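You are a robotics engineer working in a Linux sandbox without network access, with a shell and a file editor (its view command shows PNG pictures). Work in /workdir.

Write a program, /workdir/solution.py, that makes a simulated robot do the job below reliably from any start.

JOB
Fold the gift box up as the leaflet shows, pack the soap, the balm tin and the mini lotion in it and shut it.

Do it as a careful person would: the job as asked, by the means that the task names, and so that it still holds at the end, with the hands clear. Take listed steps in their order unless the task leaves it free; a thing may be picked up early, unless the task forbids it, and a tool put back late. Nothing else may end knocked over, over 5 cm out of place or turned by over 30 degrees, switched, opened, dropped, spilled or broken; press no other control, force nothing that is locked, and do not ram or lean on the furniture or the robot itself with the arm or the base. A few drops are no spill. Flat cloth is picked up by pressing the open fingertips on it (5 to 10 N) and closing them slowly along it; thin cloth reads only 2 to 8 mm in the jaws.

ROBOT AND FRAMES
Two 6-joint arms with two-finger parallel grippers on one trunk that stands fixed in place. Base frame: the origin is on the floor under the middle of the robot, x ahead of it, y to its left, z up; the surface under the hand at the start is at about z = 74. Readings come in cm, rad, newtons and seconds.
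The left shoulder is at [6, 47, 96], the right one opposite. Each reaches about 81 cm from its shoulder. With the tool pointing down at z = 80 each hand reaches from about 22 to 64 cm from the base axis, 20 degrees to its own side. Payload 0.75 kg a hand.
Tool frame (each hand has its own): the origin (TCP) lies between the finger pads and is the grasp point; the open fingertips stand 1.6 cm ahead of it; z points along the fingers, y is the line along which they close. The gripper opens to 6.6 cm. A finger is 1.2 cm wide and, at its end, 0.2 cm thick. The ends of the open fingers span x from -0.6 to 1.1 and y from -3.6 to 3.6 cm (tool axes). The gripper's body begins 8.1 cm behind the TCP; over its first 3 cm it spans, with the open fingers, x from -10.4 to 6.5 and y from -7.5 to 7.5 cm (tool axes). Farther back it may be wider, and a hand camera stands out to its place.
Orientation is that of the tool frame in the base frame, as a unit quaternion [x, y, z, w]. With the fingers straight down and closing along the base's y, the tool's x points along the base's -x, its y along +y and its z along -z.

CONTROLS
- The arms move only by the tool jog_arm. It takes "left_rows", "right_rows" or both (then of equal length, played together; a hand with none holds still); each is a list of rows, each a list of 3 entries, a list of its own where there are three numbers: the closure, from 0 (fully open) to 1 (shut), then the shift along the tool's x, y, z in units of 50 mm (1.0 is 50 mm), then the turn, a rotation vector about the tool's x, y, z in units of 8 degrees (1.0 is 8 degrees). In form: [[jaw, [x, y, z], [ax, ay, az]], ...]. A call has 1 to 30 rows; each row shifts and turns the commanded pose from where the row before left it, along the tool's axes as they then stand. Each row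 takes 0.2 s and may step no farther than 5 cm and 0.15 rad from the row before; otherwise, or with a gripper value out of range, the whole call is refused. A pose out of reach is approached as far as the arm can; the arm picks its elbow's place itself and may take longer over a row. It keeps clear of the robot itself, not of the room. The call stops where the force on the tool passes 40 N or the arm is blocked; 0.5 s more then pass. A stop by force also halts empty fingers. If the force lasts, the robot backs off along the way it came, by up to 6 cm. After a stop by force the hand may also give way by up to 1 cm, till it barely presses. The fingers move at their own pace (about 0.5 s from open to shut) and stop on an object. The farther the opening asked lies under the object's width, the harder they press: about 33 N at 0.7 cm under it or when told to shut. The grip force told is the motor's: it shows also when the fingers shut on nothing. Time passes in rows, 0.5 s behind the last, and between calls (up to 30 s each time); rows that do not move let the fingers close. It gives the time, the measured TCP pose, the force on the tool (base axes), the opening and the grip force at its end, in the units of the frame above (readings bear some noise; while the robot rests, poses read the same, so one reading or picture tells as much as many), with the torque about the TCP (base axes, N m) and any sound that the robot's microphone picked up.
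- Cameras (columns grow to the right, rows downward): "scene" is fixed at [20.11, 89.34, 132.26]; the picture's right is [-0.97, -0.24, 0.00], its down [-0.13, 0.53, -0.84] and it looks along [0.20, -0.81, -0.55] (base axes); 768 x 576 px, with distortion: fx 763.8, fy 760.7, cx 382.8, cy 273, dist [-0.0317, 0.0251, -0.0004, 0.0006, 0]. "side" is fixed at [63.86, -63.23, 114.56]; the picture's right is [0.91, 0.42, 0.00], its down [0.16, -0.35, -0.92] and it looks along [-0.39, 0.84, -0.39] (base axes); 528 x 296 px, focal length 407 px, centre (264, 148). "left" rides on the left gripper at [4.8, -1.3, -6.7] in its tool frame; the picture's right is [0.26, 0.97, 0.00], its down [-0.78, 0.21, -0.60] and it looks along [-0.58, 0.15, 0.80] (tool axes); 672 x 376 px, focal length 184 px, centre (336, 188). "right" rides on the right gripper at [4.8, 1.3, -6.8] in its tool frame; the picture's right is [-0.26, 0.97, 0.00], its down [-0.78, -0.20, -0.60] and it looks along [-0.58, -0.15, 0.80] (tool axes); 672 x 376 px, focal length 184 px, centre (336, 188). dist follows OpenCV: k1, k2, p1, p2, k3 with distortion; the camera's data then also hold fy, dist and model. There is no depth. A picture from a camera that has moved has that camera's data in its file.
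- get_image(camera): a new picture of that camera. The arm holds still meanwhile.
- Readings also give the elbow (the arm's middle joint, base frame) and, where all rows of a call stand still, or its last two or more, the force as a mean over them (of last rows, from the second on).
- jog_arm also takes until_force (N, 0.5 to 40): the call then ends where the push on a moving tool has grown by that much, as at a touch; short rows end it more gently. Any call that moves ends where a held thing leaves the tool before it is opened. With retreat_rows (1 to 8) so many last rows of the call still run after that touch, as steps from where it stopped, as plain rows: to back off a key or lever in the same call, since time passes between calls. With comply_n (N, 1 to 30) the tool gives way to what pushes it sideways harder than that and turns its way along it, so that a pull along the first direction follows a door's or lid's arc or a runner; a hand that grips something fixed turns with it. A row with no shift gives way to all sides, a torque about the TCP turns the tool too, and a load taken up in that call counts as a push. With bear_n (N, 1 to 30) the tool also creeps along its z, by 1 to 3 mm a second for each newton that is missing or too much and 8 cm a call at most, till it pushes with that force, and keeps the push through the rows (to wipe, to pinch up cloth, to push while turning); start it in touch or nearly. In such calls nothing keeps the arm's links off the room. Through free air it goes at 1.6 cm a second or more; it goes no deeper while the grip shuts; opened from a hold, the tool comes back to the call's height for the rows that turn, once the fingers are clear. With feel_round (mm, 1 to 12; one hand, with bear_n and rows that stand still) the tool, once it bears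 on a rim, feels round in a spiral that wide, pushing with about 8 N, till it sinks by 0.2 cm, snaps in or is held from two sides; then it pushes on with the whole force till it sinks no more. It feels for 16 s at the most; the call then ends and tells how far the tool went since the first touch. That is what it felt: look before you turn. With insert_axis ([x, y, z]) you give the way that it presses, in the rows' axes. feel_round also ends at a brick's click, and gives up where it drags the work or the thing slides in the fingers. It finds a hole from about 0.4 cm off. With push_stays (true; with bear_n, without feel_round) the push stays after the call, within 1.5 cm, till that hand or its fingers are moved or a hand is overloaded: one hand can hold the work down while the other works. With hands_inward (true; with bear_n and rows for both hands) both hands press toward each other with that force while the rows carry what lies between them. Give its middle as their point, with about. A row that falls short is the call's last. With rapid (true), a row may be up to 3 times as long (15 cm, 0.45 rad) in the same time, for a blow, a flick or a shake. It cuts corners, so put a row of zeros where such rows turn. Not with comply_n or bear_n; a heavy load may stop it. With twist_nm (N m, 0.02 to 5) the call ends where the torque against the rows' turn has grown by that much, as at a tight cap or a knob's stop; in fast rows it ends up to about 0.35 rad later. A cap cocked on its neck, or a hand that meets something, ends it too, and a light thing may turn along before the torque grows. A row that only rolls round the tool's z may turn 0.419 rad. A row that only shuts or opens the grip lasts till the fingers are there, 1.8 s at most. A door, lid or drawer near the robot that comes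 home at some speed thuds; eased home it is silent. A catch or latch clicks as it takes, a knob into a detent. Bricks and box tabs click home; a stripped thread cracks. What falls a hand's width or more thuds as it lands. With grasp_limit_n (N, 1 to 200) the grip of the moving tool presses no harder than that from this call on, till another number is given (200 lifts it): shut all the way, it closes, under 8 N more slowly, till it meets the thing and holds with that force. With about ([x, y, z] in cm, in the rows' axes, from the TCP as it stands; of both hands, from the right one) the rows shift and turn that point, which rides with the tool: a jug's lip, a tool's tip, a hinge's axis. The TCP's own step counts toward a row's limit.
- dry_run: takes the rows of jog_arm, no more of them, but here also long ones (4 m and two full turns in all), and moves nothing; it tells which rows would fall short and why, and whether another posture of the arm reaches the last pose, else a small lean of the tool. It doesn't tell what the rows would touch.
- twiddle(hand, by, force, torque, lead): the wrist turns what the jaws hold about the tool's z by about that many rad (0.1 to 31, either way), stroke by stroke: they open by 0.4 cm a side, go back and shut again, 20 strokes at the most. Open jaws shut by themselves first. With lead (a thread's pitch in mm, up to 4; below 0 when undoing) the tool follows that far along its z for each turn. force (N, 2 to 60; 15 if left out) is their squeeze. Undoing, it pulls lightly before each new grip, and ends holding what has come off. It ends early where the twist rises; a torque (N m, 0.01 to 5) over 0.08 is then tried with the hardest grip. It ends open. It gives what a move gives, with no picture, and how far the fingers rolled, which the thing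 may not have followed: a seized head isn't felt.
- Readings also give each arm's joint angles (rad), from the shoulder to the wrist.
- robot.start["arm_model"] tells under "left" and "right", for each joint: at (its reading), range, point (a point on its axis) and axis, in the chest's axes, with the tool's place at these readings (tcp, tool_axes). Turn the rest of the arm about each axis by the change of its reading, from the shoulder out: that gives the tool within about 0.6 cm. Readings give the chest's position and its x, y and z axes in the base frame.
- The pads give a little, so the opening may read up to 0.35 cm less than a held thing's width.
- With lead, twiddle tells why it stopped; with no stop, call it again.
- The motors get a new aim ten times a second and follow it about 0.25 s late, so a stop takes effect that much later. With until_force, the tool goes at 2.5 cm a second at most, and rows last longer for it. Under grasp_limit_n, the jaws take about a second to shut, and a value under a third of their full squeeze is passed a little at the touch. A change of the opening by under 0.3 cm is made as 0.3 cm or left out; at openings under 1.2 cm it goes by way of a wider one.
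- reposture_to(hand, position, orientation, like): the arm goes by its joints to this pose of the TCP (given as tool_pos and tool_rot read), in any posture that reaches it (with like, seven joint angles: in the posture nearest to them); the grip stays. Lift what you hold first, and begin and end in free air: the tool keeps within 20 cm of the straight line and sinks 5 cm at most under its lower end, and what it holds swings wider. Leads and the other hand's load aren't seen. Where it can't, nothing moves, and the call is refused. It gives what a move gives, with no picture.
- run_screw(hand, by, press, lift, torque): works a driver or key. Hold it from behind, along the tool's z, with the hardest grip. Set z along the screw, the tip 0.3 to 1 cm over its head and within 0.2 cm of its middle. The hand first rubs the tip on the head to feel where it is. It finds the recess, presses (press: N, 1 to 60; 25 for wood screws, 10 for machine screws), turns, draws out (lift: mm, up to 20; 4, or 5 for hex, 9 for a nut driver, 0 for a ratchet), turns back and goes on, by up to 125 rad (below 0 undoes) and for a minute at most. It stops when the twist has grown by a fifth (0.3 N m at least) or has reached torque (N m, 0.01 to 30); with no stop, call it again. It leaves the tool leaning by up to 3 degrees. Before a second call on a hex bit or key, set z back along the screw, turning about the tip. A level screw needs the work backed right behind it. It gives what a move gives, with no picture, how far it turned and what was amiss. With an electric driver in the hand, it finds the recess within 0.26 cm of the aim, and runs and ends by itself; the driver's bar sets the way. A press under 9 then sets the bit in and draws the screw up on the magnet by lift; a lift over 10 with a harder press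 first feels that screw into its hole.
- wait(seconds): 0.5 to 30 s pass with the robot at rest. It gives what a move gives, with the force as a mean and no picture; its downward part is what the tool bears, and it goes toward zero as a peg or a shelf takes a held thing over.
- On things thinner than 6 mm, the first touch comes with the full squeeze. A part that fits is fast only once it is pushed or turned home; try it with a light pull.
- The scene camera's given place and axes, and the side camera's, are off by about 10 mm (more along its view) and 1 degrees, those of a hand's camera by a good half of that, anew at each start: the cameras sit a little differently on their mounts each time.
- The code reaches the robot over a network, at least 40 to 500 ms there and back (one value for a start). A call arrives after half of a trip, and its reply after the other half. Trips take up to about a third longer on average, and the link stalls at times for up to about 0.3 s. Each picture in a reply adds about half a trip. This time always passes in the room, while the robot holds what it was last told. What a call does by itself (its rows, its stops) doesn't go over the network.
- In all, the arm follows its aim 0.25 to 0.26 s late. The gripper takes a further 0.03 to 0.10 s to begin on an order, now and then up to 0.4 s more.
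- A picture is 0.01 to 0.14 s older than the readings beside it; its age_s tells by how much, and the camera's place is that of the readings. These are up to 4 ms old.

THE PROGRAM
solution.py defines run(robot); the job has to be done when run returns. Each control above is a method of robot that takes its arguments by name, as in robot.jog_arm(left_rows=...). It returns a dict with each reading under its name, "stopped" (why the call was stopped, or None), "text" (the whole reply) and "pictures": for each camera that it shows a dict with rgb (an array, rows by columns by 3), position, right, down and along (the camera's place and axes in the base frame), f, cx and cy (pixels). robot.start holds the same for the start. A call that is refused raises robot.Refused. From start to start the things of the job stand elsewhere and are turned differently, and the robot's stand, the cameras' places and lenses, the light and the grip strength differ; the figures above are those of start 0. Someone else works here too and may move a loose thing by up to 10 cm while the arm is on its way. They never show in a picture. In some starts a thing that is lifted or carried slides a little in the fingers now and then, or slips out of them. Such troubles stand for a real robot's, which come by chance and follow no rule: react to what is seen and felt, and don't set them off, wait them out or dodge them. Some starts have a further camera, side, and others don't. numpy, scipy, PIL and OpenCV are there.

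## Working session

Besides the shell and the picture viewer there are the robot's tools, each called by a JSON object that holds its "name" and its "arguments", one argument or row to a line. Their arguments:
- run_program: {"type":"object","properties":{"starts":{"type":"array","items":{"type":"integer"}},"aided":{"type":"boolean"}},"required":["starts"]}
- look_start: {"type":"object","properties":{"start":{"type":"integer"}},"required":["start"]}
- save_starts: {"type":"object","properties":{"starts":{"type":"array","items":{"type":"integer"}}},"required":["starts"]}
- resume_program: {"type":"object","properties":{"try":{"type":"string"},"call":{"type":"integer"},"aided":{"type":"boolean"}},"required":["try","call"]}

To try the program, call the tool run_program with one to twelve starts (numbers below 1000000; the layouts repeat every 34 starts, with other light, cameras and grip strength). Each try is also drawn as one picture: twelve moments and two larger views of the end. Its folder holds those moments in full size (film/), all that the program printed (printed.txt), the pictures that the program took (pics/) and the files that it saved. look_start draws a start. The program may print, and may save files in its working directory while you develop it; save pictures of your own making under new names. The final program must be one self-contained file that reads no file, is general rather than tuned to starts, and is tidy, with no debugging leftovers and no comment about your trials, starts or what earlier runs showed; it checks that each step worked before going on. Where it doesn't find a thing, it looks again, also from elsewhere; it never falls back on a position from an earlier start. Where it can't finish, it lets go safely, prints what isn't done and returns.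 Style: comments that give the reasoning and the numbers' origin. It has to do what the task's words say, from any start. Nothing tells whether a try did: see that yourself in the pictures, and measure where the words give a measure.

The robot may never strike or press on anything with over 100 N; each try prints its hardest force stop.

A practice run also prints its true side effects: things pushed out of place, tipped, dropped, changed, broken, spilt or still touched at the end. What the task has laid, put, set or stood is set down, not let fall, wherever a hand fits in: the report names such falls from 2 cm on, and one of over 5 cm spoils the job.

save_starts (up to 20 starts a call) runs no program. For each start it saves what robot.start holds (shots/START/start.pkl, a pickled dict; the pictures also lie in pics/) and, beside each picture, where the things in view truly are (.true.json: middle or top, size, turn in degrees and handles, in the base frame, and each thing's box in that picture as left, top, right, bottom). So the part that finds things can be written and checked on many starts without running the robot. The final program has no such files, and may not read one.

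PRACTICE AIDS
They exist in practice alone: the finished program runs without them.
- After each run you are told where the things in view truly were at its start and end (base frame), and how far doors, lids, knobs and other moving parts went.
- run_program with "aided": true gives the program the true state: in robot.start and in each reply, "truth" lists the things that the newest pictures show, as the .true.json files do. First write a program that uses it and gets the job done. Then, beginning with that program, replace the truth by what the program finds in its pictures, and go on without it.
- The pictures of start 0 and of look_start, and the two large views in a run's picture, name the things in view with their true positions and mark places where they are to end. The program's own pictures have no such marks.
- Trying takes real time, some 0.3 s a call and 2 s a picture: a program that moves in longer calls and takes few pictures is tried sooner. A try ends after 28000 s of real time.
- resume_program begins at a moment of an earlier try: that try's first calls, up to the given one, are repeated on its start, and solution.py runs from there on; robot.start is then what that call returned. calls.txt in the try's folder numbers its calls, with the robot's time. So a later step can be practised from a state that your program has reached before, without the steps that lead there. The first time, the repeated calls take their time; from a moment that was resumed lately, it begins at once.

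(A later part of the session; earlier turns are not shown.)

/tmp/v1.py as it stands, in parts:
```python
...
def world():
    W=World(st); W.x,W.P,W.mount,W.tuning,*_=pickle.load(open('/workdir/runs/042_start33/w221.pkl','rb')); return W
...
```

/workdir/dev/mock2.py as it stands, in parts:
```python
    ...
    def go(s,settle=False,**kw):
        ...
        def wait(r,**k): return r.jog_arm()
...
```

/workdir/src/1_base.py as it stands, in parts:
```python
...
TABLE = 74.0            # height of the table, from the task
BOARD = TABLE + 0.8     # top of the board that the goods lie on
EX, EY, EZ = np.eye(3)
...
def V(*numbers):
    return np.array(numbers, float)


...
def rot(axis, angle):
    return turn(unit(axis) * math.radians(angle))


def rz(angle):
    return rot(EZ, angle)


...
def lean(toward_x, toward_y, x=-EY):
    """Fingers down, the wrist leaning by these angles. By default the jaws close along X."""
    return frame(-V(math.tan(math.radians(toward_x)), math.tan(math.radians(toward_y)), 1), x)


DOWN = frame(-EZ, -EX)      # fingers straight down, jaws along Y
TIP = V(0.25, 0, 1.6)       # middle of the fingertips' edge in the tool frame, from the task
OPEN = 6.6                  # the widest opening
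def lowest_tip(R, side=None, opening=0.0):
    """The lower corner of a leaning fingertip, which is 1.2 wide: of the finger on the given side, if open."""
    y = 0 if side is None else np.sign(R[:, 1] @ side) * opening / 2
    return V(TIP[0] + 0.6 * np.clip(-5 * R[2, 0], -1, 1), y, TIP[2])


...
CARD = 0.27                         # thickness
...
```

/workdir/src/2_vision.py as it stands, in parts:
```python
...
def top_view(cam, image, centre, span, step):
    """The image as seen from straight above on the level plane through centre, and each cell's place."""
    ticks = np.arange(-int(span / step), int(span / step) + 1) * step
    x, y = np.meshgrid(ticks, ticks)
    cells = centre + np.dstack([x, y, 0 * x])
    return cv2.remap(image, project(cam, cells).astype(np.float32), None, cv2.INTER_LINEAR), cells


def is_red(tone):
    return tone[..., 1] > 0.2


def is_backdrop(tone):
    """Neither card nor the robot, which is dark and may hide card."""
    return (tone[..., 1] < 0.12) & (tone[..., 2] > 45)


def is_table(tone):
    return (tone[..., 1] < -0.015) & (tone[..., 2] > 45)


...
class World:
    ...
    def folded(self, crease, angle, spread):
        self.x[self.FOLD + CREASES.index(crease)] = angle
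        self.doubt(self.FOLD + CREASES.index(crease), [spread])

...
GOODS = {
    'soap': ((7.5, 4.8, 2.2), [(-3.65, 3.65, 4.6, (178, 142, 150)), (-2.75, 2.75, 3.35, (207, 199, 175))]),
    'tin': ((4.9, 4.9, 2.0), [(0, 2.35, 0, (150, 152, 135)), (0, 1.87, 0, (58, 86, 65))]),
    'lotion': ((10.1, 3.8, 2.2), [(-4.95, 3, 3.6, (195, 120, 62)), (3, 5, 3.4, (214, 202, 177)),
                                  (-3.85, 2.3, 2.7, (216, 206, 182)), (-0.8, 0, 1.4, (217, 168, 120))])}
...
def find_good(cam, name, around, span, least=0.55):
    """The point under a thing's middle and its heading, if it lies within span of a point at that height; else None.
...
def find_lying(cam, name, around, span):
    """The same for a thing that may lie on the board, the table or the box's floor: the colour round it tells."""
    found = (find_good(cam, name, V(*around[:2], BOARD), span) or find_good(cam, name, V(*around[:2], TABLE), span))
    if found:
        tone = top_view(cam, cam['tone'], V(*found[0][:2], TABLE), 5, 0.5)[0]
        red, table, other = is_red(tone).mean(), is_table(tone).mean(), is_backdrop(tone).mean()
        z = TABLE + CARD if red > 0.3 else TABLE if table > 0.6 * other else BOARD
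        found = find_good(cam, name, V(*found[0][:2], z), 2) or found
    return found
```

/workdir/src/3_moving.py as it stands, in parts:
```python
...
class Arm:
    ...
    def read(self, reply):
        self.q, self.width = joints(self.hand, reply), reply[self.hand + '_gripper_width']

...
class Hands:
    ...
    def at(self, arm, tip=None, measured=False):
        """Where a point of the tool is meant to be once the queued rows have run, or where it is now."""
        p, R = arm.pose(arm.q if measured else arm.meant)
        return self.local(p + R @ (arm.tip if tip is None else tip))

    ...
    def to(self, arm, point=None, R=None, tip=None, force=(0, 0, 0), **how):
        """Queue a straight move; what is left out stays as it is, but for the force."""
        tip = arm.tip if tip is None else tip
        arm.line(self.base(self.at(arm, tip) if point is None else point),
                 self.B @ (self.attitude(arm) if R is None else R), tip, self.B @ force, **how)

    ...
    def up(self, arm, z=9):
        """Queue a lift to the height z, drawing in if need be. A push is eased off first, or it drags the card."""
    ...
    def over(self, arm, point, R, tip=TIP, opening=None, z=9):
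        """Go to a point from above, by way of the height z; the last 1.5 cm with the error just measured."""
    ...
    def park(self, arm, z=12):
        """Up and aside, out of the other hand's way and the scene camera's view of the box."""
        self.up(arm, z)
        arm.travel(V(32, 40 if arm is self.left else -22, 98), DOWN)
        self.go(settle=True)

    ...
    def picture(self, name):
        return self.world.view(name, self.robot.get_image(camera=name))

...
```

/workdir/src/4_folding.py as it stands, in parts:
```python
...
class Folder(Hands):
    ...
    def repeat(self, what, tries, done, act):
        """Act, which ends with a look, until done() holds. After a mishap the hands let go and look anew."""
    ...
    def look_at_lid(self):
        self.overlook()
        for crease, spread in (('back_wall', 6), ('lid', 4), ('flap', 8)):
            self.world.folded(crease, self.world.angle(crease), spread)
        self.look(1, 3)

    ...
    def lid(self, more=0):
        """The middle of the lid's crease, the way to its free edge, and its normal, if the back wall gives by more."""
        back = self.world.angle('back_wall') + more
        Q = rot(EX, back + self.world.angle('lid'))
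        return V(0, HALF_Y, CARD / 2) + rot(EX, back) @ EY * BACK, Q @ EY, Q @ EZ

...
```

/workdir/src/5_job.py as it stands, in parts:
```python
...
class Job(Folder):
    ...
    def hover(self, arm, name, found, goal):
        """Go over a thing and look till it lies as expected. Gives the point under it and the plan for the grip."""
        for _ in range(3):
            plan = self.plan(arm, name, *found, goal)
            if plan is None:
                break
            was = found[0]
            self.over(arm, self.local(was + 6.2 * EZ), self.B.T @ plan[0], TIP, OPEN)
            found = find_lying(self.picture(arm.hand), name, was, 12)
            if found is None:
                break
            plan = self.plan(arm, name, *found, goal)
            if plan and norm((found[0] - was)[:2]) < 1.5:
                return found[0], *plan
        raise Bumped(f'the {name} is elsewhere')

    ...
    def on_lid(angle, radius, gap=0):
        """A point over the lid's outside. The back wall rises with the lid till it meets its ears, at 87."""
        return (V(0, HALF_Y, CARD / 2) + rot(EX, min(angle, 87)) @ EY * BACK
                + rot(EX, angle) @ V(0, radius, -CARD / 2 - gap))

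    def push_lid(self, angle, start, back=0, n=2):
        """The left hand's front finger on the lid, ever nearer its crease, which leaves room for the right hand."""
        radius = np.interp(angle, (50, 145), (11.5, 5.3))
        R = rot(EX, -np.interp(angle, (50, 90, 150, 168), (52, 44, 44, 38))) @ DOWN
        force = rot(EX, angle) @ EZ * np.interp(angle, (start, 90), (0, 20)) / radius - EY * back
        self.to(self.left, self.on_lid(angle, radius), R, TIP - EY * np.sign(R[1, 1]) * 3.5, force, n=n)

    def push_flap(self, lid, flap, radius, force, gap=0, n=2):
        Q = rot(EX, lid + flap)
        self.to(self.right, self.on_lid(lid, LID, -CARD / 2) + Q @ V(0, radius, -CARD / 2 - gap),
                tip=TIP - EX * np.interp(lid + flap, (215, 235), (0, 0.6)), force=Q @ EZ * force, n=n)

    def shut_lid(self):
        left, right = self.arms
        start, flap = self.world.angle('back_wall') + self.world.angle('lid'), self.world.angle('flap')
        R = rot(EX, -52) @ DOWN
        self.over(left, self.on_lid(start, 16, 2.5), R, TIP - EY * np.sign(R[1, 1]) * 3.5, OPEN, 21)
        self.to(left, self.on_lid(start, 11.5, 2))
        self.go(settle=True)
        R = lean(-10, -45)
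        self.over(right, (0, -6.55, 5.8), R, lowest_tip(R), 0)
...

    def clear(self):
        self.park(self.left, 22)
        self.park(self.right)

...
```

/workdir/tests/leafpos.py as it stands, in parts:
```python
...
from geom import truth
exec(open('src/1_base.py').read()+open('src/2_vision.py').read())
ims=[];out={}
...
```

```bash
cd /workdir; dev/lg 200 runs/051_start8 | sed -E 's/(fbe|nbe|ffe|nfe|fs|ns)=[0-9]+\?? //g' | cut -c1-220; ls runs/051_start8 runs/051_start8/film
```

```text
== #256 t=595 pack
-- #256 t=595 pack soap
-- #256 t=595 try: the box does not stay in place
#257 slide<present r -3.2,-7.4,2.6 e 0.8,-0.2,1.1 F -4,-8,7 w0.86 | 0.8,-0.6,-1.0 bw=42 gw=88? f=59 nw=88?  
#260 LOOK SLSLSL at 39.9,17.1,14.1 fw=93 wt=50 iw=116 bw=42 f=59 gw=88 nw=87 OFF wt-31 iw+16 | -0.0,-0.2,-0.1 bw=42 gw=88? f=59 nw=88? wt=81
#261 act2<stand_box r -7.8,-6.3,9.4 e -0.1,0.3,0.1 F 1,1,-2 w2.57 | -0.4,-0.4,-0.1 bw=42 gw=88? f=59 nw=88  
#264 LOOK SLSLSL at 39.6,16.8,14.1 fw=93 wt=51 iw=118 bw=42 f=57 gw=88 nw=87 OFF wt-28 iw+18 | -0.1,-0.1,-0.1 bw=42? gw=88 f=59 nw=88 wt=80
#266 locate<pack_good r -7.2,-23.9,18.0 e 0.3,-0.2,0.1 F 5,4,-1 | -0.1,-0.1,-0.1 bw=42 gw=88 f=59 nw=88  
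#267 FIND soap right span 36 z 74.8 41.2,-11.4,74.8 yaw 90 | 41.3,-11.7,75.9 yaw 90.0 T0
#273 FIND soap right span 12 z 74.8 41.3,-11.5,74.8 yaw 90 | 41.3,-11.7,75.9 yaw 90.0 T0
#276 carry<pack_good r -5.2,-28.0,1.3 e 0.0,-0.1,-0.1 F -0,-0,5 w4.72 | -0.1,-0.1,-0.1 bw=42? gw=88 f=59 nw=88  
#277 lift_to<carry r -13.2,-12.6,4.7 e -0.2,-0.1,-0.2 F -3,-2,1 w4.72 | -0.1,-0.1,-0.1 bw=42? gw=88 f=59 nw=88  
#280 set_down<carry r -13.1,-12.7,0.3 e -0.1,-0.2,-0.3 F 1,-0,2 w4.72 | -0.1,-0.1,-0.1 bw=42? gw=88 f=59 nw=88  
#281 set_down<carry r -13.2,-12.6,9.7 e -0.2,-0.0,-0.3 F 0,0,-2 w5.62 | -0.1,-0.1,-0.1 bw=42? gw=88 f=59 nw=88  
#282 FIND soap right span 6 z 74.0 29.7,1.4,74.0 yaw 107 | 29.7,1.2,75.1 yaw 108.0 T0
#286 FIND soap left span 12 z 74.8 29.5,1.6,74.8 yaw 107 | 29.7,1.2,75.1 yaw 108.0 T0
#289 carry<pack_good l -13.5,-12.0,1.2 e -0.0,0.3,-0.2 F -2,5,3 w4.72 | -0.1,-0.1,-0.1 bw=42 gw=88? f=59? nw=88?  
#290 lift_to<carry l -3.3,-1.2,6.5 e 0.3,0.2,-0.3 F 3,-4,-3 w4.72 | -0.1,-0.1,-0.1 bw=42 gw=88? f=59? nw=88  
#292 FIND soap left span 3 z 79.9 36.9,14.7,79.9 yaw 16 | 37.1,14.9,80.5 yaw -164.0 T1
#295 set_down<carry l -3.7,-1.5,1.5 e 0.1,-0.1,0.5 F 1,1,15 w4.72 | -0.2,0.0,-0.0 bw=42 gw=88? f=59? nw=88  
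#296 set_down<carry l -3.9,-1.3,9.8 e -0.1,0.1,-0.2 F 1,0,-2 w5.62 | -0.2,-0.1,-0.0 bw=42 gw=88? f=59? nw=88  
#297 FIND soap left span 6 z 74.3 36.9,14.5,74.3 yaw 14 | 36.9,14.3,75.4 yaw -165.0 T0
-- #297 t=652 pack tin
#299 locate<pack_good r -7.8,-23.9,17.9 e -0.2,-0.3,-0.0 F -4,-3,-2 | -0.2,-0.1,-0.0 bw=42 gw=88 f=59 nw=88  
#300 FIND tin right span 36 z 74.8 50.2,-11.4,74.8 yaw -8 | 50.1,-11.7,75.8 yaw 74.0 T0
#306 FIND tin right span 12 z 74.8 50.3,-11.3,74.8 yaw -8 | 50.1,-11.7,75.8 yaw 74.0 T0
#309 carry<pack_good r 3.5,-29.9,1.4 e -0.1,-0.2,-0.1 F -6,-3,4 w4.72 | -0.2,-0.1,-0.0 bw=42 gw=88 f=59 nw=88  
#310 lift_to<carry r -13.3,-10.9,4.8 e -0.5,0.5,-0.1 F 5,7,-1 w4.72 | -0.2,-0.1,-0.0 bw=42? gw=88 f=59 nw=88  
#313 set_down<carry r -12.8,-11.7,0.3 e -0.1,-0.3,-0.4 F -3,-5,4 w4.72 | -0.2,-0.1,-0.0 bw=42? gw=88 f=59 nw=88  
#314 set_down<carry r -12.8,-11.2,9.8 e -0.0,0.2,-0.2 F 0,-1,-1 w5.62 | -0.2,-0.1,-0.0 bw=42? gw=88 f=59 nw=88  
#315 FIND tin right span 6 z 74.0 29.9,2.4,74.0 yaw -8 | 29.9,2.3,75.0 yaw 99.0 T0
#319 FIND tin left span 12 z 74.8 29.8,2.5,74.8 yaw -8 | 29.9,2.3,75.0 yaw 99.0 T0
#322 carry<pack_good l -12.8,-11.4,0.5 e -0.0,0.2,-0.1 F -2,4,3 w4.72 | -0.2,-0.1,-0.0 bw=42 gw=88? f=59? nw=88?  
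#323 lift_to<carry l 4.7,-1.2,6.6 e 0.4,0.2,-0.3 F 4,-4,-2 w4.72 | -0.2,-0.1,-0.0 bw=42 gw=88 f=59? nw=88?  
#325 FIND tin left span 3 z 79.9 44.7,16.6,79.9 yaw -8 | 44.4,16.5,81.1 yaw 174.0 T0
#328 set_down<carry l 4.0,-1.4,0.9 e -0.1,-0.0,-0.1 F -1,-0,1 w4.72 | -0.1,0.1,-0.4 bw=42 gw=88 f=59? nw=88?  
#329 set_down<carry l 4.2,-1.6,10.0 e 0.1,-0.2,-0.0 F 0,0,-3 w5.62 | -0.0,-0.2,-0.4 bw=42 gw=88 f=59? nw=88?  
#330 FIND tin left span 6 z 74.3 44.0,16.0,74.3 yaw -8 | 43.9,16.0,75.3 yaw 173.0 T0
-- #330 t=694 pack lotion
#332 locate<pack_good r -7.8,-23.5,17.9 e -0.2,-0.1,0.0 F -5,-3,0 | -0.0,-0.2,-0.4 bw=42 gw=88 f=59 nw=88  
#333 FIND lotion right span 36 z 74.8 58.4,-13.3,74.8 yaw 258 | 58.7,-13.7,75.9 yaw 169.0 T0
#339 FIND lotion right span 12 z 74.8 58.8,-13.2,74.8 yaw 258 | 58.7,-13.7,75.9 yaw 169.0 T0
#342 carry<pack_good r 11.2,-33.5,1.3 e -0.1,0.0,-0.2 F -2,-1,2 w3.59 | -0.0,-0.2,-0.4 bw=42 gw=88 f=59 nw=88  
#343 lift_to<carry r -13.1,-11.1,4.5 e -0.2,0.6,-0.5 F 4,5,-3 w3.59 | -0.0,-0.2,-0.4 bw=42? gw=88 f=59 nw=88  
#346 set_down<carry r -13.2,-11.9,0.1 e -0.4,-0.3,-0.6 F -1,-1,1 w3.59 | -0.0,-0.2,-0.4 bw=42? gw=88 f=59 nw=88  
#347 set_down<carry r -13.0,-11.9,9.7 e -0.1,-0.3,-0.3 F 0,-1,-3 w4.49 | -0.0,-0.2,-0.4 bw=42? gw=88 f=59 nw=88  
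#348 FIND lotion right span 6 z 74.0 29.6,1.6,74.0 yaw 290 | 29.6,1.4,75.1 yaw -160.0 T0
#352 FIND lotion left span 12 z 74.8 none | 29.6,1.4,75.1 yaw -160.0 T0
#352 FIND lotion left span 12 z 74.0 29.6,1.5,74.0 yaw 290 | 29.6,1.4,75.1 yaw -160.0 T0
#355 carry<pack_good l -13.3,-12.4,0.9 e 0.1,-0.3,0.2 F -0,0,4 w3.59 | -0.0,-0.2,-0.4 bw=42 gw=88? f=59? nw=88?  
#356 lift_to<carry l 1.4,3.7,6.9 e 0.4,-0.0,-0.0 F 3,-3,-2 w3.59 | -0.0,-0.2,-0.4 bw=42 gw=88 f=59? nw=88?  
#358 FIND lotion left span 3 z 80.2 39.4,20.1,80.2 yaw 14 | 39.5,20.2,81.1 yaw -75.0 T1
#361 set_down<carry l 1.5,3.8,1.1 e -0.2,0.1,0.1 F -1,0,9 w3.59 | -0.1,-0.0,0.4 bw=42 gw=88? f=59? nw=88?  
#362 set_down<carry l 1.7,4.0,9.7 e 0.0,0.3,-0.3 F 0,-1,-2 w4.49 | -0.1,-0.0,0.4 bw=42 gw=88 f=59? nw=88?  
#363 FIND lotion left span 6 z 74.3 39.7,20.2,74.3 yaw 12 | 39.7,20.2,75.4 yaw -78.0 T0
#364 pack<run l 0.0,2.3,13.7 e 0.0,0.3,-0.3 F -1,0,-2 | -0.1,-0.0,0.4 bw=42 gw=88 f=59? nw=88  
#365 FIND soap left span 8 z 74.3 36.9,14.0,74.3 yaw 12 | 36.9,13.8,75.4 yaw -168.0 T0
#365 FIND tin left span 8 z 74.3 43.9,16.1,74.3 yaw -8 | 43.9,16.0,75.3 yaw 173.0 T0
#365 FIND lotion left span 8 z 74.3 39.6,20.2,74.3 yaw 12 | 39.7,20.2,75.4 yaw -78.0 T0
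== #365 t=750 shut
#369 LOOK SLSLSL at 39.7,16.4,13.6 fw=93 wt=53 iw=120 bw=43 l=-3 f=59 gw=87 nw=87 OFF wt-27 iw+21 | -0.1,-0.1,0.4 bw=42 gw=88 f=59 fw=90? nw=88 wt=80
-- #369 t=755 try: the lid is not shut
#372 shut_lid<act2 l 0.2,21.0,9.0 e 0.2,0.2,0.0 F 1,0,1 | -0.1,-0.1,0.4 bw=42 gw=88 f=59 fw=90? nw=88  
#375 shut_lid<act2 r -0.1,-6.5,5.0 e -0.1,0.1,0.1 F -6,-6,21 w0.00 | -0.1,-0.1,0.4 bw=42? gw=88 f=59 nw=88  
#376 shut_lid<act2 l -0.3,2.7,8.2 e -0.3,-0.2,-0.0 F -2,1,4 r 0.0,-6.4,5.1 e 0.0,0.2,0.1 F -2,-4,19 w0.00 | -0.0,-0.0,0.4 bw=90 gw=88? f=59 l=53 nw=88  
#377 shut_lid<act2 r 0.5,-9.6,7.5 e 0.5,0.4,0.5 F 6,3,-2 w0.00 | -0.0,0.1,0.4 bw=90 gw=88? f=59 l=54 nw=88  
#378 shut_lid<act2 l -0.3,2.3,7.1 e -0.3,-0.1,-0.2 F -1,2,3 r 0.3,-10.6,11.4 e 0.3,0.4,0.4 F 5,3,-2 w0.00 | -0.0,0.1,0.4 bw=90 gw=88 f=59 iw=99? l=65 nw=88  
#379 shut_lid<act2 r -0.1,-7.6,9.9 e -0.1,-0.1,0.1 F -5,-4,0 w0.00 | -0.0,0.1,0.4 bw=90 gw=88 f=59 l=66 nw=88  
#380 shut_lid<act2 l -0.3,2.3,7.1 e -0.3,-0.1,-0.2 F -3,4,3 r 0.3,-5.1,7.9 e 0.3,-0.1,0.2 F -5,-8,3 w0.00 | -0.0,0.1,0.4 bw=87 gw=88 f=98 l=70 nw=88?  
#381 shut_lid<act2 l -0.2,2.1,6.4 e -0.2,0.1,0.0 F -4,7,7 r 0.2,-5.1,7.0 e 0.2,0.3,0.4 F 1,-4,1 w0.00 | -0.0,0.1,0.4 bw=86 gw=88 f=101 l=79 nw=88?  
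#382 shut_lid<act2 l -0.1,2.0,6.3 e -0.1,-0.1,-0.0 F -3,1,4 r -0.1,-3.4,9.1 e -0.1,0.1,0.1 F -5,-5,1 w0.00 | -0.0,-0.0,0.4 bw=86 gw=88 f=93 l=80 nw=88  
#383 shut_lid<act2 r 0.2,-3.7,8.1 e 0.2,0.1,0.3 F 0,1,2 w0.00 | -0.0,-0.0,0.4 bw=86 gw=88 f=93 l=80 nw=88?  
#384 shut_lid<act2 l -0.1,3.0,8.1 e -0.1,-0.1,0.2 F 2,-2,-3 r -0.2,-4.3,4.6 e -0.2,-0.0,-0.4 F -1,1,3 w0.00 | -0.0,-0.0,0.4 bw=89 gw=88? f=86 l=94 nw=88  
#386 shut_lid<act2 l -0.1,5.9,14.1 e -0.1,0.1,0.1 F -0,-1,-3 r -0.1,-3.9,11.7 e -0.1,-0.0,-0.3 F 0,-1,-2 w0.00 | -0.0,-0.0,0.4 bw=88 gw=88? f=84 l=95 nw=88  
#390 LOOK SLSLSL at 39.8,16.4,14.2 l=92 OFF wt-27 iw+22 bw-4 | -0.2,-0.0,-0.2 bw=88 gw=88 f=84 fw=90? l=95 nw=88 wt=80
STOPPED shut Stuck('the lid is not shut') ['run:1758', 'shut:1647', '_repeat:1740', 'repeat:931']
#391 let_go<run l -0.1,11.9,25.0 e 0.3,-0.0,0.2 F 1,-0,1 | -0.2,-0.0,-0.2 bw=88 gw=88 f=84 fw=90? l=95 nw=88  
#392 let_go<run l -0.2,11.9,24.9 e 0.3,-0.0,0.1 F 1,-0,-0 | -0.2,-0.0,-0.2 bw=88 gw=88 f=84 fw=90? l=95 nw=88  
#393 let_go<run r -17.1,-35.3,23.9 e -0.1,-0.0,-0.0 F 0,0,0 w1.52 | -0.2,-0.0,-0.2 bw=88 gw=88 f=84 fw=90? l=95 nw=88  
#394 let_go<run r -17.1,-35.3,23.9 e -0.1,0.0,-0.0 F -0,1,1 w2.61 | -0.2,-0.0,-0.2 bw=88 gw=88 f=84 fw=90? l=95 nw=88  
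runs/051_start8:
calls.txt
ex260.pkl
ex264.pkl
ex292.pkl
ex325.pkl
ex358.pkl
ex369.pkl
ex390.pkl
film
film.png
log.txt
pics
printed.txt
solution.py
w256.pkl
w297.pkl
w330.pkl
w365.pkl
w369.pkl

runs/051_start8/film:
00_374s.png
01_418s.png
02_470s.png
03_523s.png
04_584s.png
05_602s.png
06_647s.png
07_659s.png
08_703s.png
09_741s.png
10_796s.png
11_814s.png
```

View /workdir/runs/051_start8/film.png

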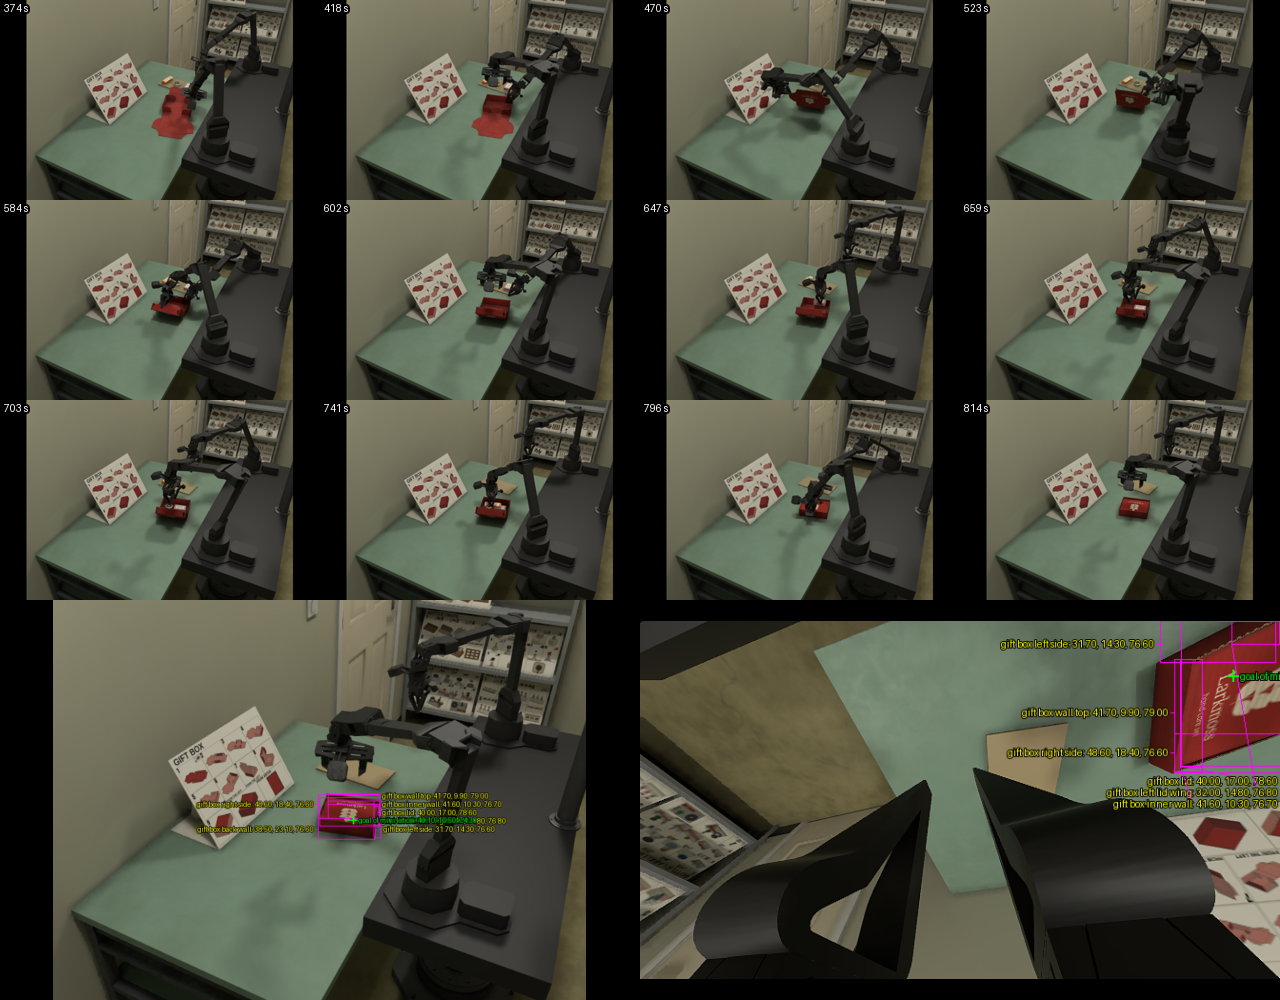

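```bash
cd /workdir; python3 - <<'E'
import re
p='src/5_job.py'; s=open(p).read()
a=s.index("    def shut_lid(self):"); b=s.index("    def clear(self):")
s=s[:a]+'''    def lower_lid(self):
        """The left hand brings the lid over; the right one holds the box back, then steers the flap in."""
        left, right = self.arms
        (hinge, along, normal), start, flap = self.lid(), self.lid_angle(), self.world.angle('flap')
        R = rot(EX, -52) @ DOWN
        self.over(left, hinge + 16 * along - 2.6 * normal, R, TIP - EY * np.sign(R[1, 1]) * 3.5, OPEN, 21)
        self.to(left, hinge + 11.5 * along - 2.1 * normal)
        self.go(settle=True)
        R = lean(-10, -45)
        self.over(right, (0, -6.55, 5.8), R, lowest_tip(R), 0)
        self.to(right, (0, -6.55, 4.95), force=-18 * EZ)     # on the front wall, against the push on the lid
        self.go()
        for angle in np.linspace(min(start, 130), 144, 13):
            self.push_lid(angle, start)
            self.to(right, force=(0, np.interp(angle, (45, 90, 120, 144), (1, 5, 5, 1)), -18), n=2)
        self.go()
        self.to(right)
        self.to(right, (0, -10, 7), n=3)
        self.go()
        self.push_lid(155, n=5)
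        self.to(right, (0, -11, 11))
        self.go(settle=True)
        self.push_flap(155, flap, 2.8, 0, gap=1.2, n=None)
        self.go(settle=True)
        for share in np.linspace(0, 1, 6):      # the flap is bent past square, so that it clears the front wall
            self.push_flap(155, flap + (106 - flap) * share, 2.7, 5 * share)
            self.push_lid(155, back=3.5 * share)
        self.go()
        for angle, radius in ((159, 2.4), (163, 1.9), (166, 1.4)):
            self.push_flap(angle, 104, radius, 6, n=3)
            self.push_lid(angle, back=4, n=3)
        self.go()
        self.to(right, (0, -8, 8))
        self.push_lid(166, n=3)
        self.to(right, (0, -7.5, 10))
        self.to(right, self.on_lid(166, 11.3, 1.2), tip=lowest_tip(R))
        self.go()
        self.to(right, self.on_lid(166, 11.3))
        self.go()
        self.to(left, self.at(left) + (0, 1, 1.5), n=4)

    def press_lid(self):
        """Nothing stops the lid at the rim, so it is pressed no harder than it takes to get it level."""
        right, level = self.right, self.on_lid(180, 11.5)
        for force in (1, 3, 5, 8, 12):
            self.to(right, level, force=-force * EZ, n=6)
            self.go()
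            if self.at(right, measured=True)[2] < level[2] + 0.1:
                break
        self.robot.wait(seconds=5)
        self.up(right, 12)
        self.up(self.left, 14)
        self.go()

    def lid_angle(self):
        return self.world.angle('back_wall') + self.world.angle('lid')

    def shut(self):
        def act():
            self.doubts = {'back_wall': (32, 88), 'lid': (0, 96)}
            if self.lid_angle() < 160:
                self.lower_lid()
            else:       # the flap is in
                R = lean(-10, -45)
                self.over(self.right, self.on_lid(self.lid_angle(), 11.3, 1), R, lowest_tip(R), 0, 11)
            self.press_lid()
            for crease, angle in (('back_wall', 88), ('lid', 92), ('flap', 86)):
                self.world.folded(crease, angle, 3)
            self.park(self.right)
            self.look_at_lid()

        self.park(self.right)
        self.look_at_lid()
        self.repeat('the lid is not shut', 4, lambda: self.lid_angle() > 175, act)

'''+s[b:]
s=s.replace("def push_lid(self, angle, start, back=0, n=2):","def push_lid(self, angle, start=45, back=0, n=2):")
s=s.replace("np.interp(angle, (start, 90), (0, 20))","np.interp(angle - start, (0, 45), (0, 20))")
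s=s.replace("""            found = find_lying(self.picture(arm.hand), name, was, 12)
""","""            cam = self.picture(arm.hand)
            found = find_good(cam, name, was, 1.2, 0.65) or find_lying(cam, name, was, 12)
""")
open(p,'w').write(s)
p='src/2_vision.py'; s=open(p).read()
a=s.index("    if found:\n        tone = top_view"); 
s=s[:a]+'''    if found:
        (length, width, _), (under, yaw) = GOODS[name][0], found
        tone, cells = top_view(cam, cam['tone'], V(*under[:2], TABLE), 8, 0.25)
        gap = (np.abs((cells - under) @ rz(yaw))[..., :2] - (length / 2, width / 2)).max(-1)
        tone = tone[(gap > 0.5) & (gap < 2)]
        red, table, other = is_red(tone).sum(), is_table(tone).sum(), is_backdrop(tone).sum()
        z = TABLE + CARD if red > other else TABLE if table > 0.55 * other else BOARD
        found = find_good(cam, name, V(*under[:2], z), 2) or found
    return found

'''
open(p,'w').write(s)
E
dev/mk; python3 dev/mock2.py 8 23 | tail -30
```

```text
8 fold_ears hold:814 act:1174 {'rsoap': 1.1} 3/4
8 crease_front over:807 hold:812 {'rsoap': 1.1} 0/16
8 fold_lid_tabs over:807 bend:971 {'lq4': 0.7} 14/20
8 EXC Stuck('the lid is not shut') ['shut:1668', 'repeat:933']
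23 fold_lid_tabs over:807 bend:971 {'lq4': 0.7} 14/20
23 EXC Stuck('the lid is not shut') ['shut:1668', 'repeat:933']
```

```bash
cd /workdir; cat dev/mock2.py; cat dev/mall
```

```text
"""offline kinematic check of src/*: python3 dev/mock2.py start [start..] [-v]; prints margins that are small"""
import sys,os,pickle,math,glob,numpy as np; sys.path.insert(0,'/workdir/dev')
os.chdir('/workdir')
from geom import truth
from scipy.spatial import cKDTree
def boxpts(x0,x1,y0,y1,h0,h1,d=1.2):
    g=[np.linspace(a,b,max(2,int(abs(b-a)/d)+2)) for a,b in((x0,x1),(y0,y1),(h0,h1))]
    P=np.stack(np.meshgrid(*g),-1).reshape(-1,3); m=np.zeros(len(P),bool)
    for i in range(3): m|=(P[:,i]==g[i][0])|(P[:,i]==g[i][-1])
    P=P[m]; P[:,2]=1.6-P[:,2]; return P
BODY=np.vstack([boxpts(-3,3.5,-7.6,7.6,9.7,13),boxpts(4.8,6.5,-2.2,2.2,8.2,10.5),boxpts(-11,-6,-2.2,2.2,11.2,16),boxpts(-3.5,3.5,-3.5,3.5,13,24)])
import functools
@functools.lru_cache(None)
def cloud(w):
    F=[(.25+sx*(.6+.315*min(h,7.3)),sy*(w/2+(.105*h if k==0 else .2+.424*h)),1.6-h) for h in np.arange(0,9.7,.8) for sx in(-1,0,1) for sy in(-1,1) for k in(0,1)]
    return np.vstack([BODY,np.clip(F,[-9,-7.6,-20],[9,7.6,9])])
src=''.join(open(f).read() for f in sorted(glob.glob('src/*.py')))
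lim=4 if '-v' in sys.argv else 2 if '-m' in sys.argv else 1.2
only=[a[2:] for a in sys.argv if a.startswith('--')]
NAMES={'soap':'soap','tin':'balm tin','lotion':'mini lotion'}
for st in [a for a in sys.argv[1:] if a[0]!='-']:
    M={}; exec(compile(src,'src','exec'),M); T=truth(int(st)); start=pickle.load(open(f'shots/{st}/start.pkl','rb')); trace={'left':[],'right':[]}; top={}; V=M['V']; rz=M['rz']; cur={'step':'','held':None}; worst={}
    T.setdefault('leaflet',__import__('json').load(open('dev/leaflets.json'))[st if st!='6' else '17']); d_=V(*T['soap']['centre'])-T['mini lotion']['centre']
    T.setdefault('parts board',dict(centre=[*(V(*T['soap']['centre'])-d_/2)[:2],74.4],size=[14,25.6,.8],yaw=math.degrees(math.atan2(d_[1],d_[0]))+90))
    oa=M['Arm'].aim; og=M['Hands'].go
    def aim(s,q):
        n=len(s.rows); oa(s,q); trace[s.hand]+=[(q,s.opening)]*(len(s.rows)-n); top[s.hand]=max(top.get(s.hand,0),s.command[1])
    def boxdist(c,it): e=np.abs((c-it['centre'])@rz(it['yaw']))-np.array(it['size'])/2; return np.linalg.norm(np.maximum(e,0),axis=1).min()
    def go(s,settle=False,**kw):
        n=max(map(len,trace.values())); m={}; idx={}; f=sys._getframe(1); who=[]
        while len(who)<2 and f:
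            if f.f_code.co_name not in('<lambda>','repeat','fold'): who.append(f'{f.f_code.co_name}:{f.f_lineno}')
            f=f.f_back
        def mn(k,v):
            if v<m.get(k,99): m[k]=v; idx[k]=f'{i}/{n}'
        for i in range(n if not only or cur['step'] in only else 0):
            C={}
            for A in s.arms:
                t=trace[A.hand]; q,w=t[min(i,len(t)-1)] if t else (A.meant,A.opening); p,R=A.pose(q); c=C[A.hand]=p+cloud(round(w,1))@R.T; h=A.hand[0]
                if not t: continue
                mn(h+'ext',60.6-np.linalg.norm(p-19.98*R[:,2]-M['SHOULDER'][A.hand])+.5); mn(h+'q4',math.degrees(min(q[4],2.2-q[4]))/10); mn(h+'q35',(175-math.degrees(np.abs(q[[3,5]]).max()))/5)
                mn(h+'plat',np.maximum(c[:,0]-17,c[:,2]-83.3).min()-.6); mn(h+'tab',c[:len(BODY),2].min()-74)
                for n_ in('soap','balm tin','mini lotion','parts board'):
                    if n_ in T and (cur['step'] not in('pack','shut')): mn(h+n_[:4],boxdist(c,T[n_])+.5)
                    elif n_ in T: mn(h+n_[:4],boxdist(c[:len(BODY)],T[n_])+.5)
                L=T['leaflet']; l=(c-L['centre'])@rz(L['yaw']+90)
                mn(h+'leaf',np.linalg.norm(np.maximum(np.c_[((c[:,2]-74)*.7-9.65-l[:,0])*.82,np.abs(l[:,1])-21,c[:,2]-100.5],0),axis=1).min()-1)
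            dd=cKDTree(C['left']).query(C['right'])[0]; 
            if dd.min()<m.get('gg',99): where=f'{i}/{n}',((C['right'][dd.argmin()]-s.origin)@s.B).round()
            mn('gg',dd.min())
        for t in trace.values(): t.clear()
        for h in top: m[h[0]+'q1']=70-math.degrees(top[h])+.7
        top.clear()
        if cur['step'] not in('survey',) and 'parts board' in T:
            card=np.vstack([M['RIM'][M['OWNER']==k]@R.T+t for k,(R,t) in enumerate(s.world.poses(s.world.x).values())]); m['card']=boxdist(card,T['parts board'])+1.1
        bad={k:round(float(v),1) for k,v in m.items() if v<lim}
        if bad and (not only or cur['step'] in only): print(st,cur['step'],*who,bad,*[idx.get(k,'') for k in bad],*(where[1:] if 'gg' in bad else ()))
        s.clicks+=2*int(cur['step']=='roll_front' and s.left.force[2]<-21); return og(s,settle)
    REST=dict(side=85,ear=88,wing=87,flap=60,front_wall=34,back_wall=42,lid=90)
    def look(s,cm=0,deg=0,**d):
        who=sys._getframe(1); A=s.left; tipz=s.at(A)[2]
        for k,(lo,hi) in s.doubts.items():
            if k==cur.get('idle') or 'drag' in who.f_code.co_name or 'present' in who.f_back.f_code.co_name: continue
            r=[v for n,v in REST.items() if k.endswith(n)][0]
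            s.world.folded(k,90 if k=='front_wall' and lo>20 else 6 if k.endswith('side') and tipz<2 else 65 if k.endswith('side') and tipz<5 else r,1)
        s.origin,s.B=s.world.box()
    def find(w,cam,*a):
        b=T['gift box']; w.put((*b['centre'][:2],74),b['yaw']); return True
    def find_good(cam,name,around,span,*a):
        t=T[NAMES[name]]; return (V(*t['centre'][:2],t['centre'][2]-1.1),t['yaw']+(0 if t['size'][0]>t['size'][1] else 90)) if span!=3 else None
    M['find_lying']=find_good; M['World'].explain=lambda *a:True
    oc=M['Job'].carry
    def carry(s,arm,name,found,goal):
        top_,yaw=found
        pl=s.plan(arm,name,top_,yaw,goal)
        if '-p' in sys.argv: print(st,'carry',arm.hand,name,top_.round(1),'->',goal.round(1),None if pl is None else (round(math.degrees(math.asin(pl[0][2,0]))),round(math.degrees(math.asin(pl[0][2,1])))))
        cur['held']=(arm,M['GOODS'][name][0][1]); t=T[NAMES[name]]; oc(s,arm,name,found,goal); cur['held']=None
        d=pl[1]@pl[0].T; t['centre']=[*goal[:2],goal[2]+1.1]; t['yaw']+=math.degrees(math.atan2(d[1,0],d[0,0]))
    def top_view(cam,image,centre,span,step):
        _,cells=otv(dict(p=V(0,0,200),R=np.diag([1.,-1,-1]),cx=0,cy=0,f=1),np.zeros((4,4),np.float32),centre,span,step); P=cells.reshape(-1,3); j=jobs[0]
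        def on(it): return (np.abs((P-it['centre'])@rz(it['yaw']))[:,:2]<np.array(it['size'][:2])/2).all(1)
        b=(P-j.origin)@j.B; red=(np.abs(b[:,0])<9)&(b[:,1]>-7.4)&(b[:,1]<22); tone=np.tile(V(0,-.1,100),(len(P),1)); tone[on(T['parts board'])|(P[:,0]<31)]=0,.05,100; tone[red]=0,.4,50
        return tone.reshape(cells.shape).astype(np.float32),cells
    otv=M['top_view']; M['top_view']=top_view
    M['Hands'].look=look; M['World'].find_box=find; M['World'].fit=lambda *a:True; M['Arm'].aim=aim; M['Hands'].go=go; M['Hands'].picture=lambda s,n:{'tone':0}; M['find_good']=find_good; M['Job'].carry=carry
    class Robot:
        Refused=KeyError
        def jog_arm(r,**k):
            d=dict(start,stopped=None,text='')
            for A in jobs[0].arms:
                q=A.meant*M['JOINT_SIGNS'][A.hand]; d[A.hand+'_joint angles']=[q[0],q[1],0,*q[2:]]
                d[A.hand+'_gripper_width']=max(A.opening,cur['held'][1] if cur['held'] and cur['held'][0] is A else 0)
            return d
        def wait(r,**k): return r.jog_arm()
    r=Robot(); r.start=start; jobs=[M['Job'](r)]
    def let_go(s): raise
    M['Hands'].let_go=let_go; M['Folder'].check_pinch=lambda *a:0
    try:
        for cur['step'] in jobs[0].STEPS: getattr(jobs[0],cur['step'])()
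    except Exception as e:
        import traceback; print(st,'EXC',repr(e),[f.name+':'+str(f.lineno) for f in traceback.extract_tb(e.__traceback__)][1:])
#!/bin/bash
cd /workdir; (python3 dev/mock2.py $(seq 0 16) -p "$@" > /tmp/m1.txt &  python3 dev/mock2.py $(seq 17 33) -p "$@" > /tmp/m2.txt; wait); cat /tmp/m1.txt /tmp/m2.txt > /tmp/m.txt; python3 dev/msum.py
```

```bash
cd /workdir; sed -i "s/s.world.folded(k,90 if k=='front_wall' and lo>20 else/s.world.folded(k,90 if k=='front_wall' and lo>20 or cur['step']=='shut' else/" dev/mock2.py; python3 dev/mock2.py 8 | tail; dev/mk
```

```text
8 fold_ears hold:814 act:1174 {'rsoap': 1.1} 3/4
8 crease_front over:807 hold:812 {'rsoap': 1.1} 0/16
8 fold_lid_tabs over:807 bend:971 {'lq4': 0.7} 14/20
```

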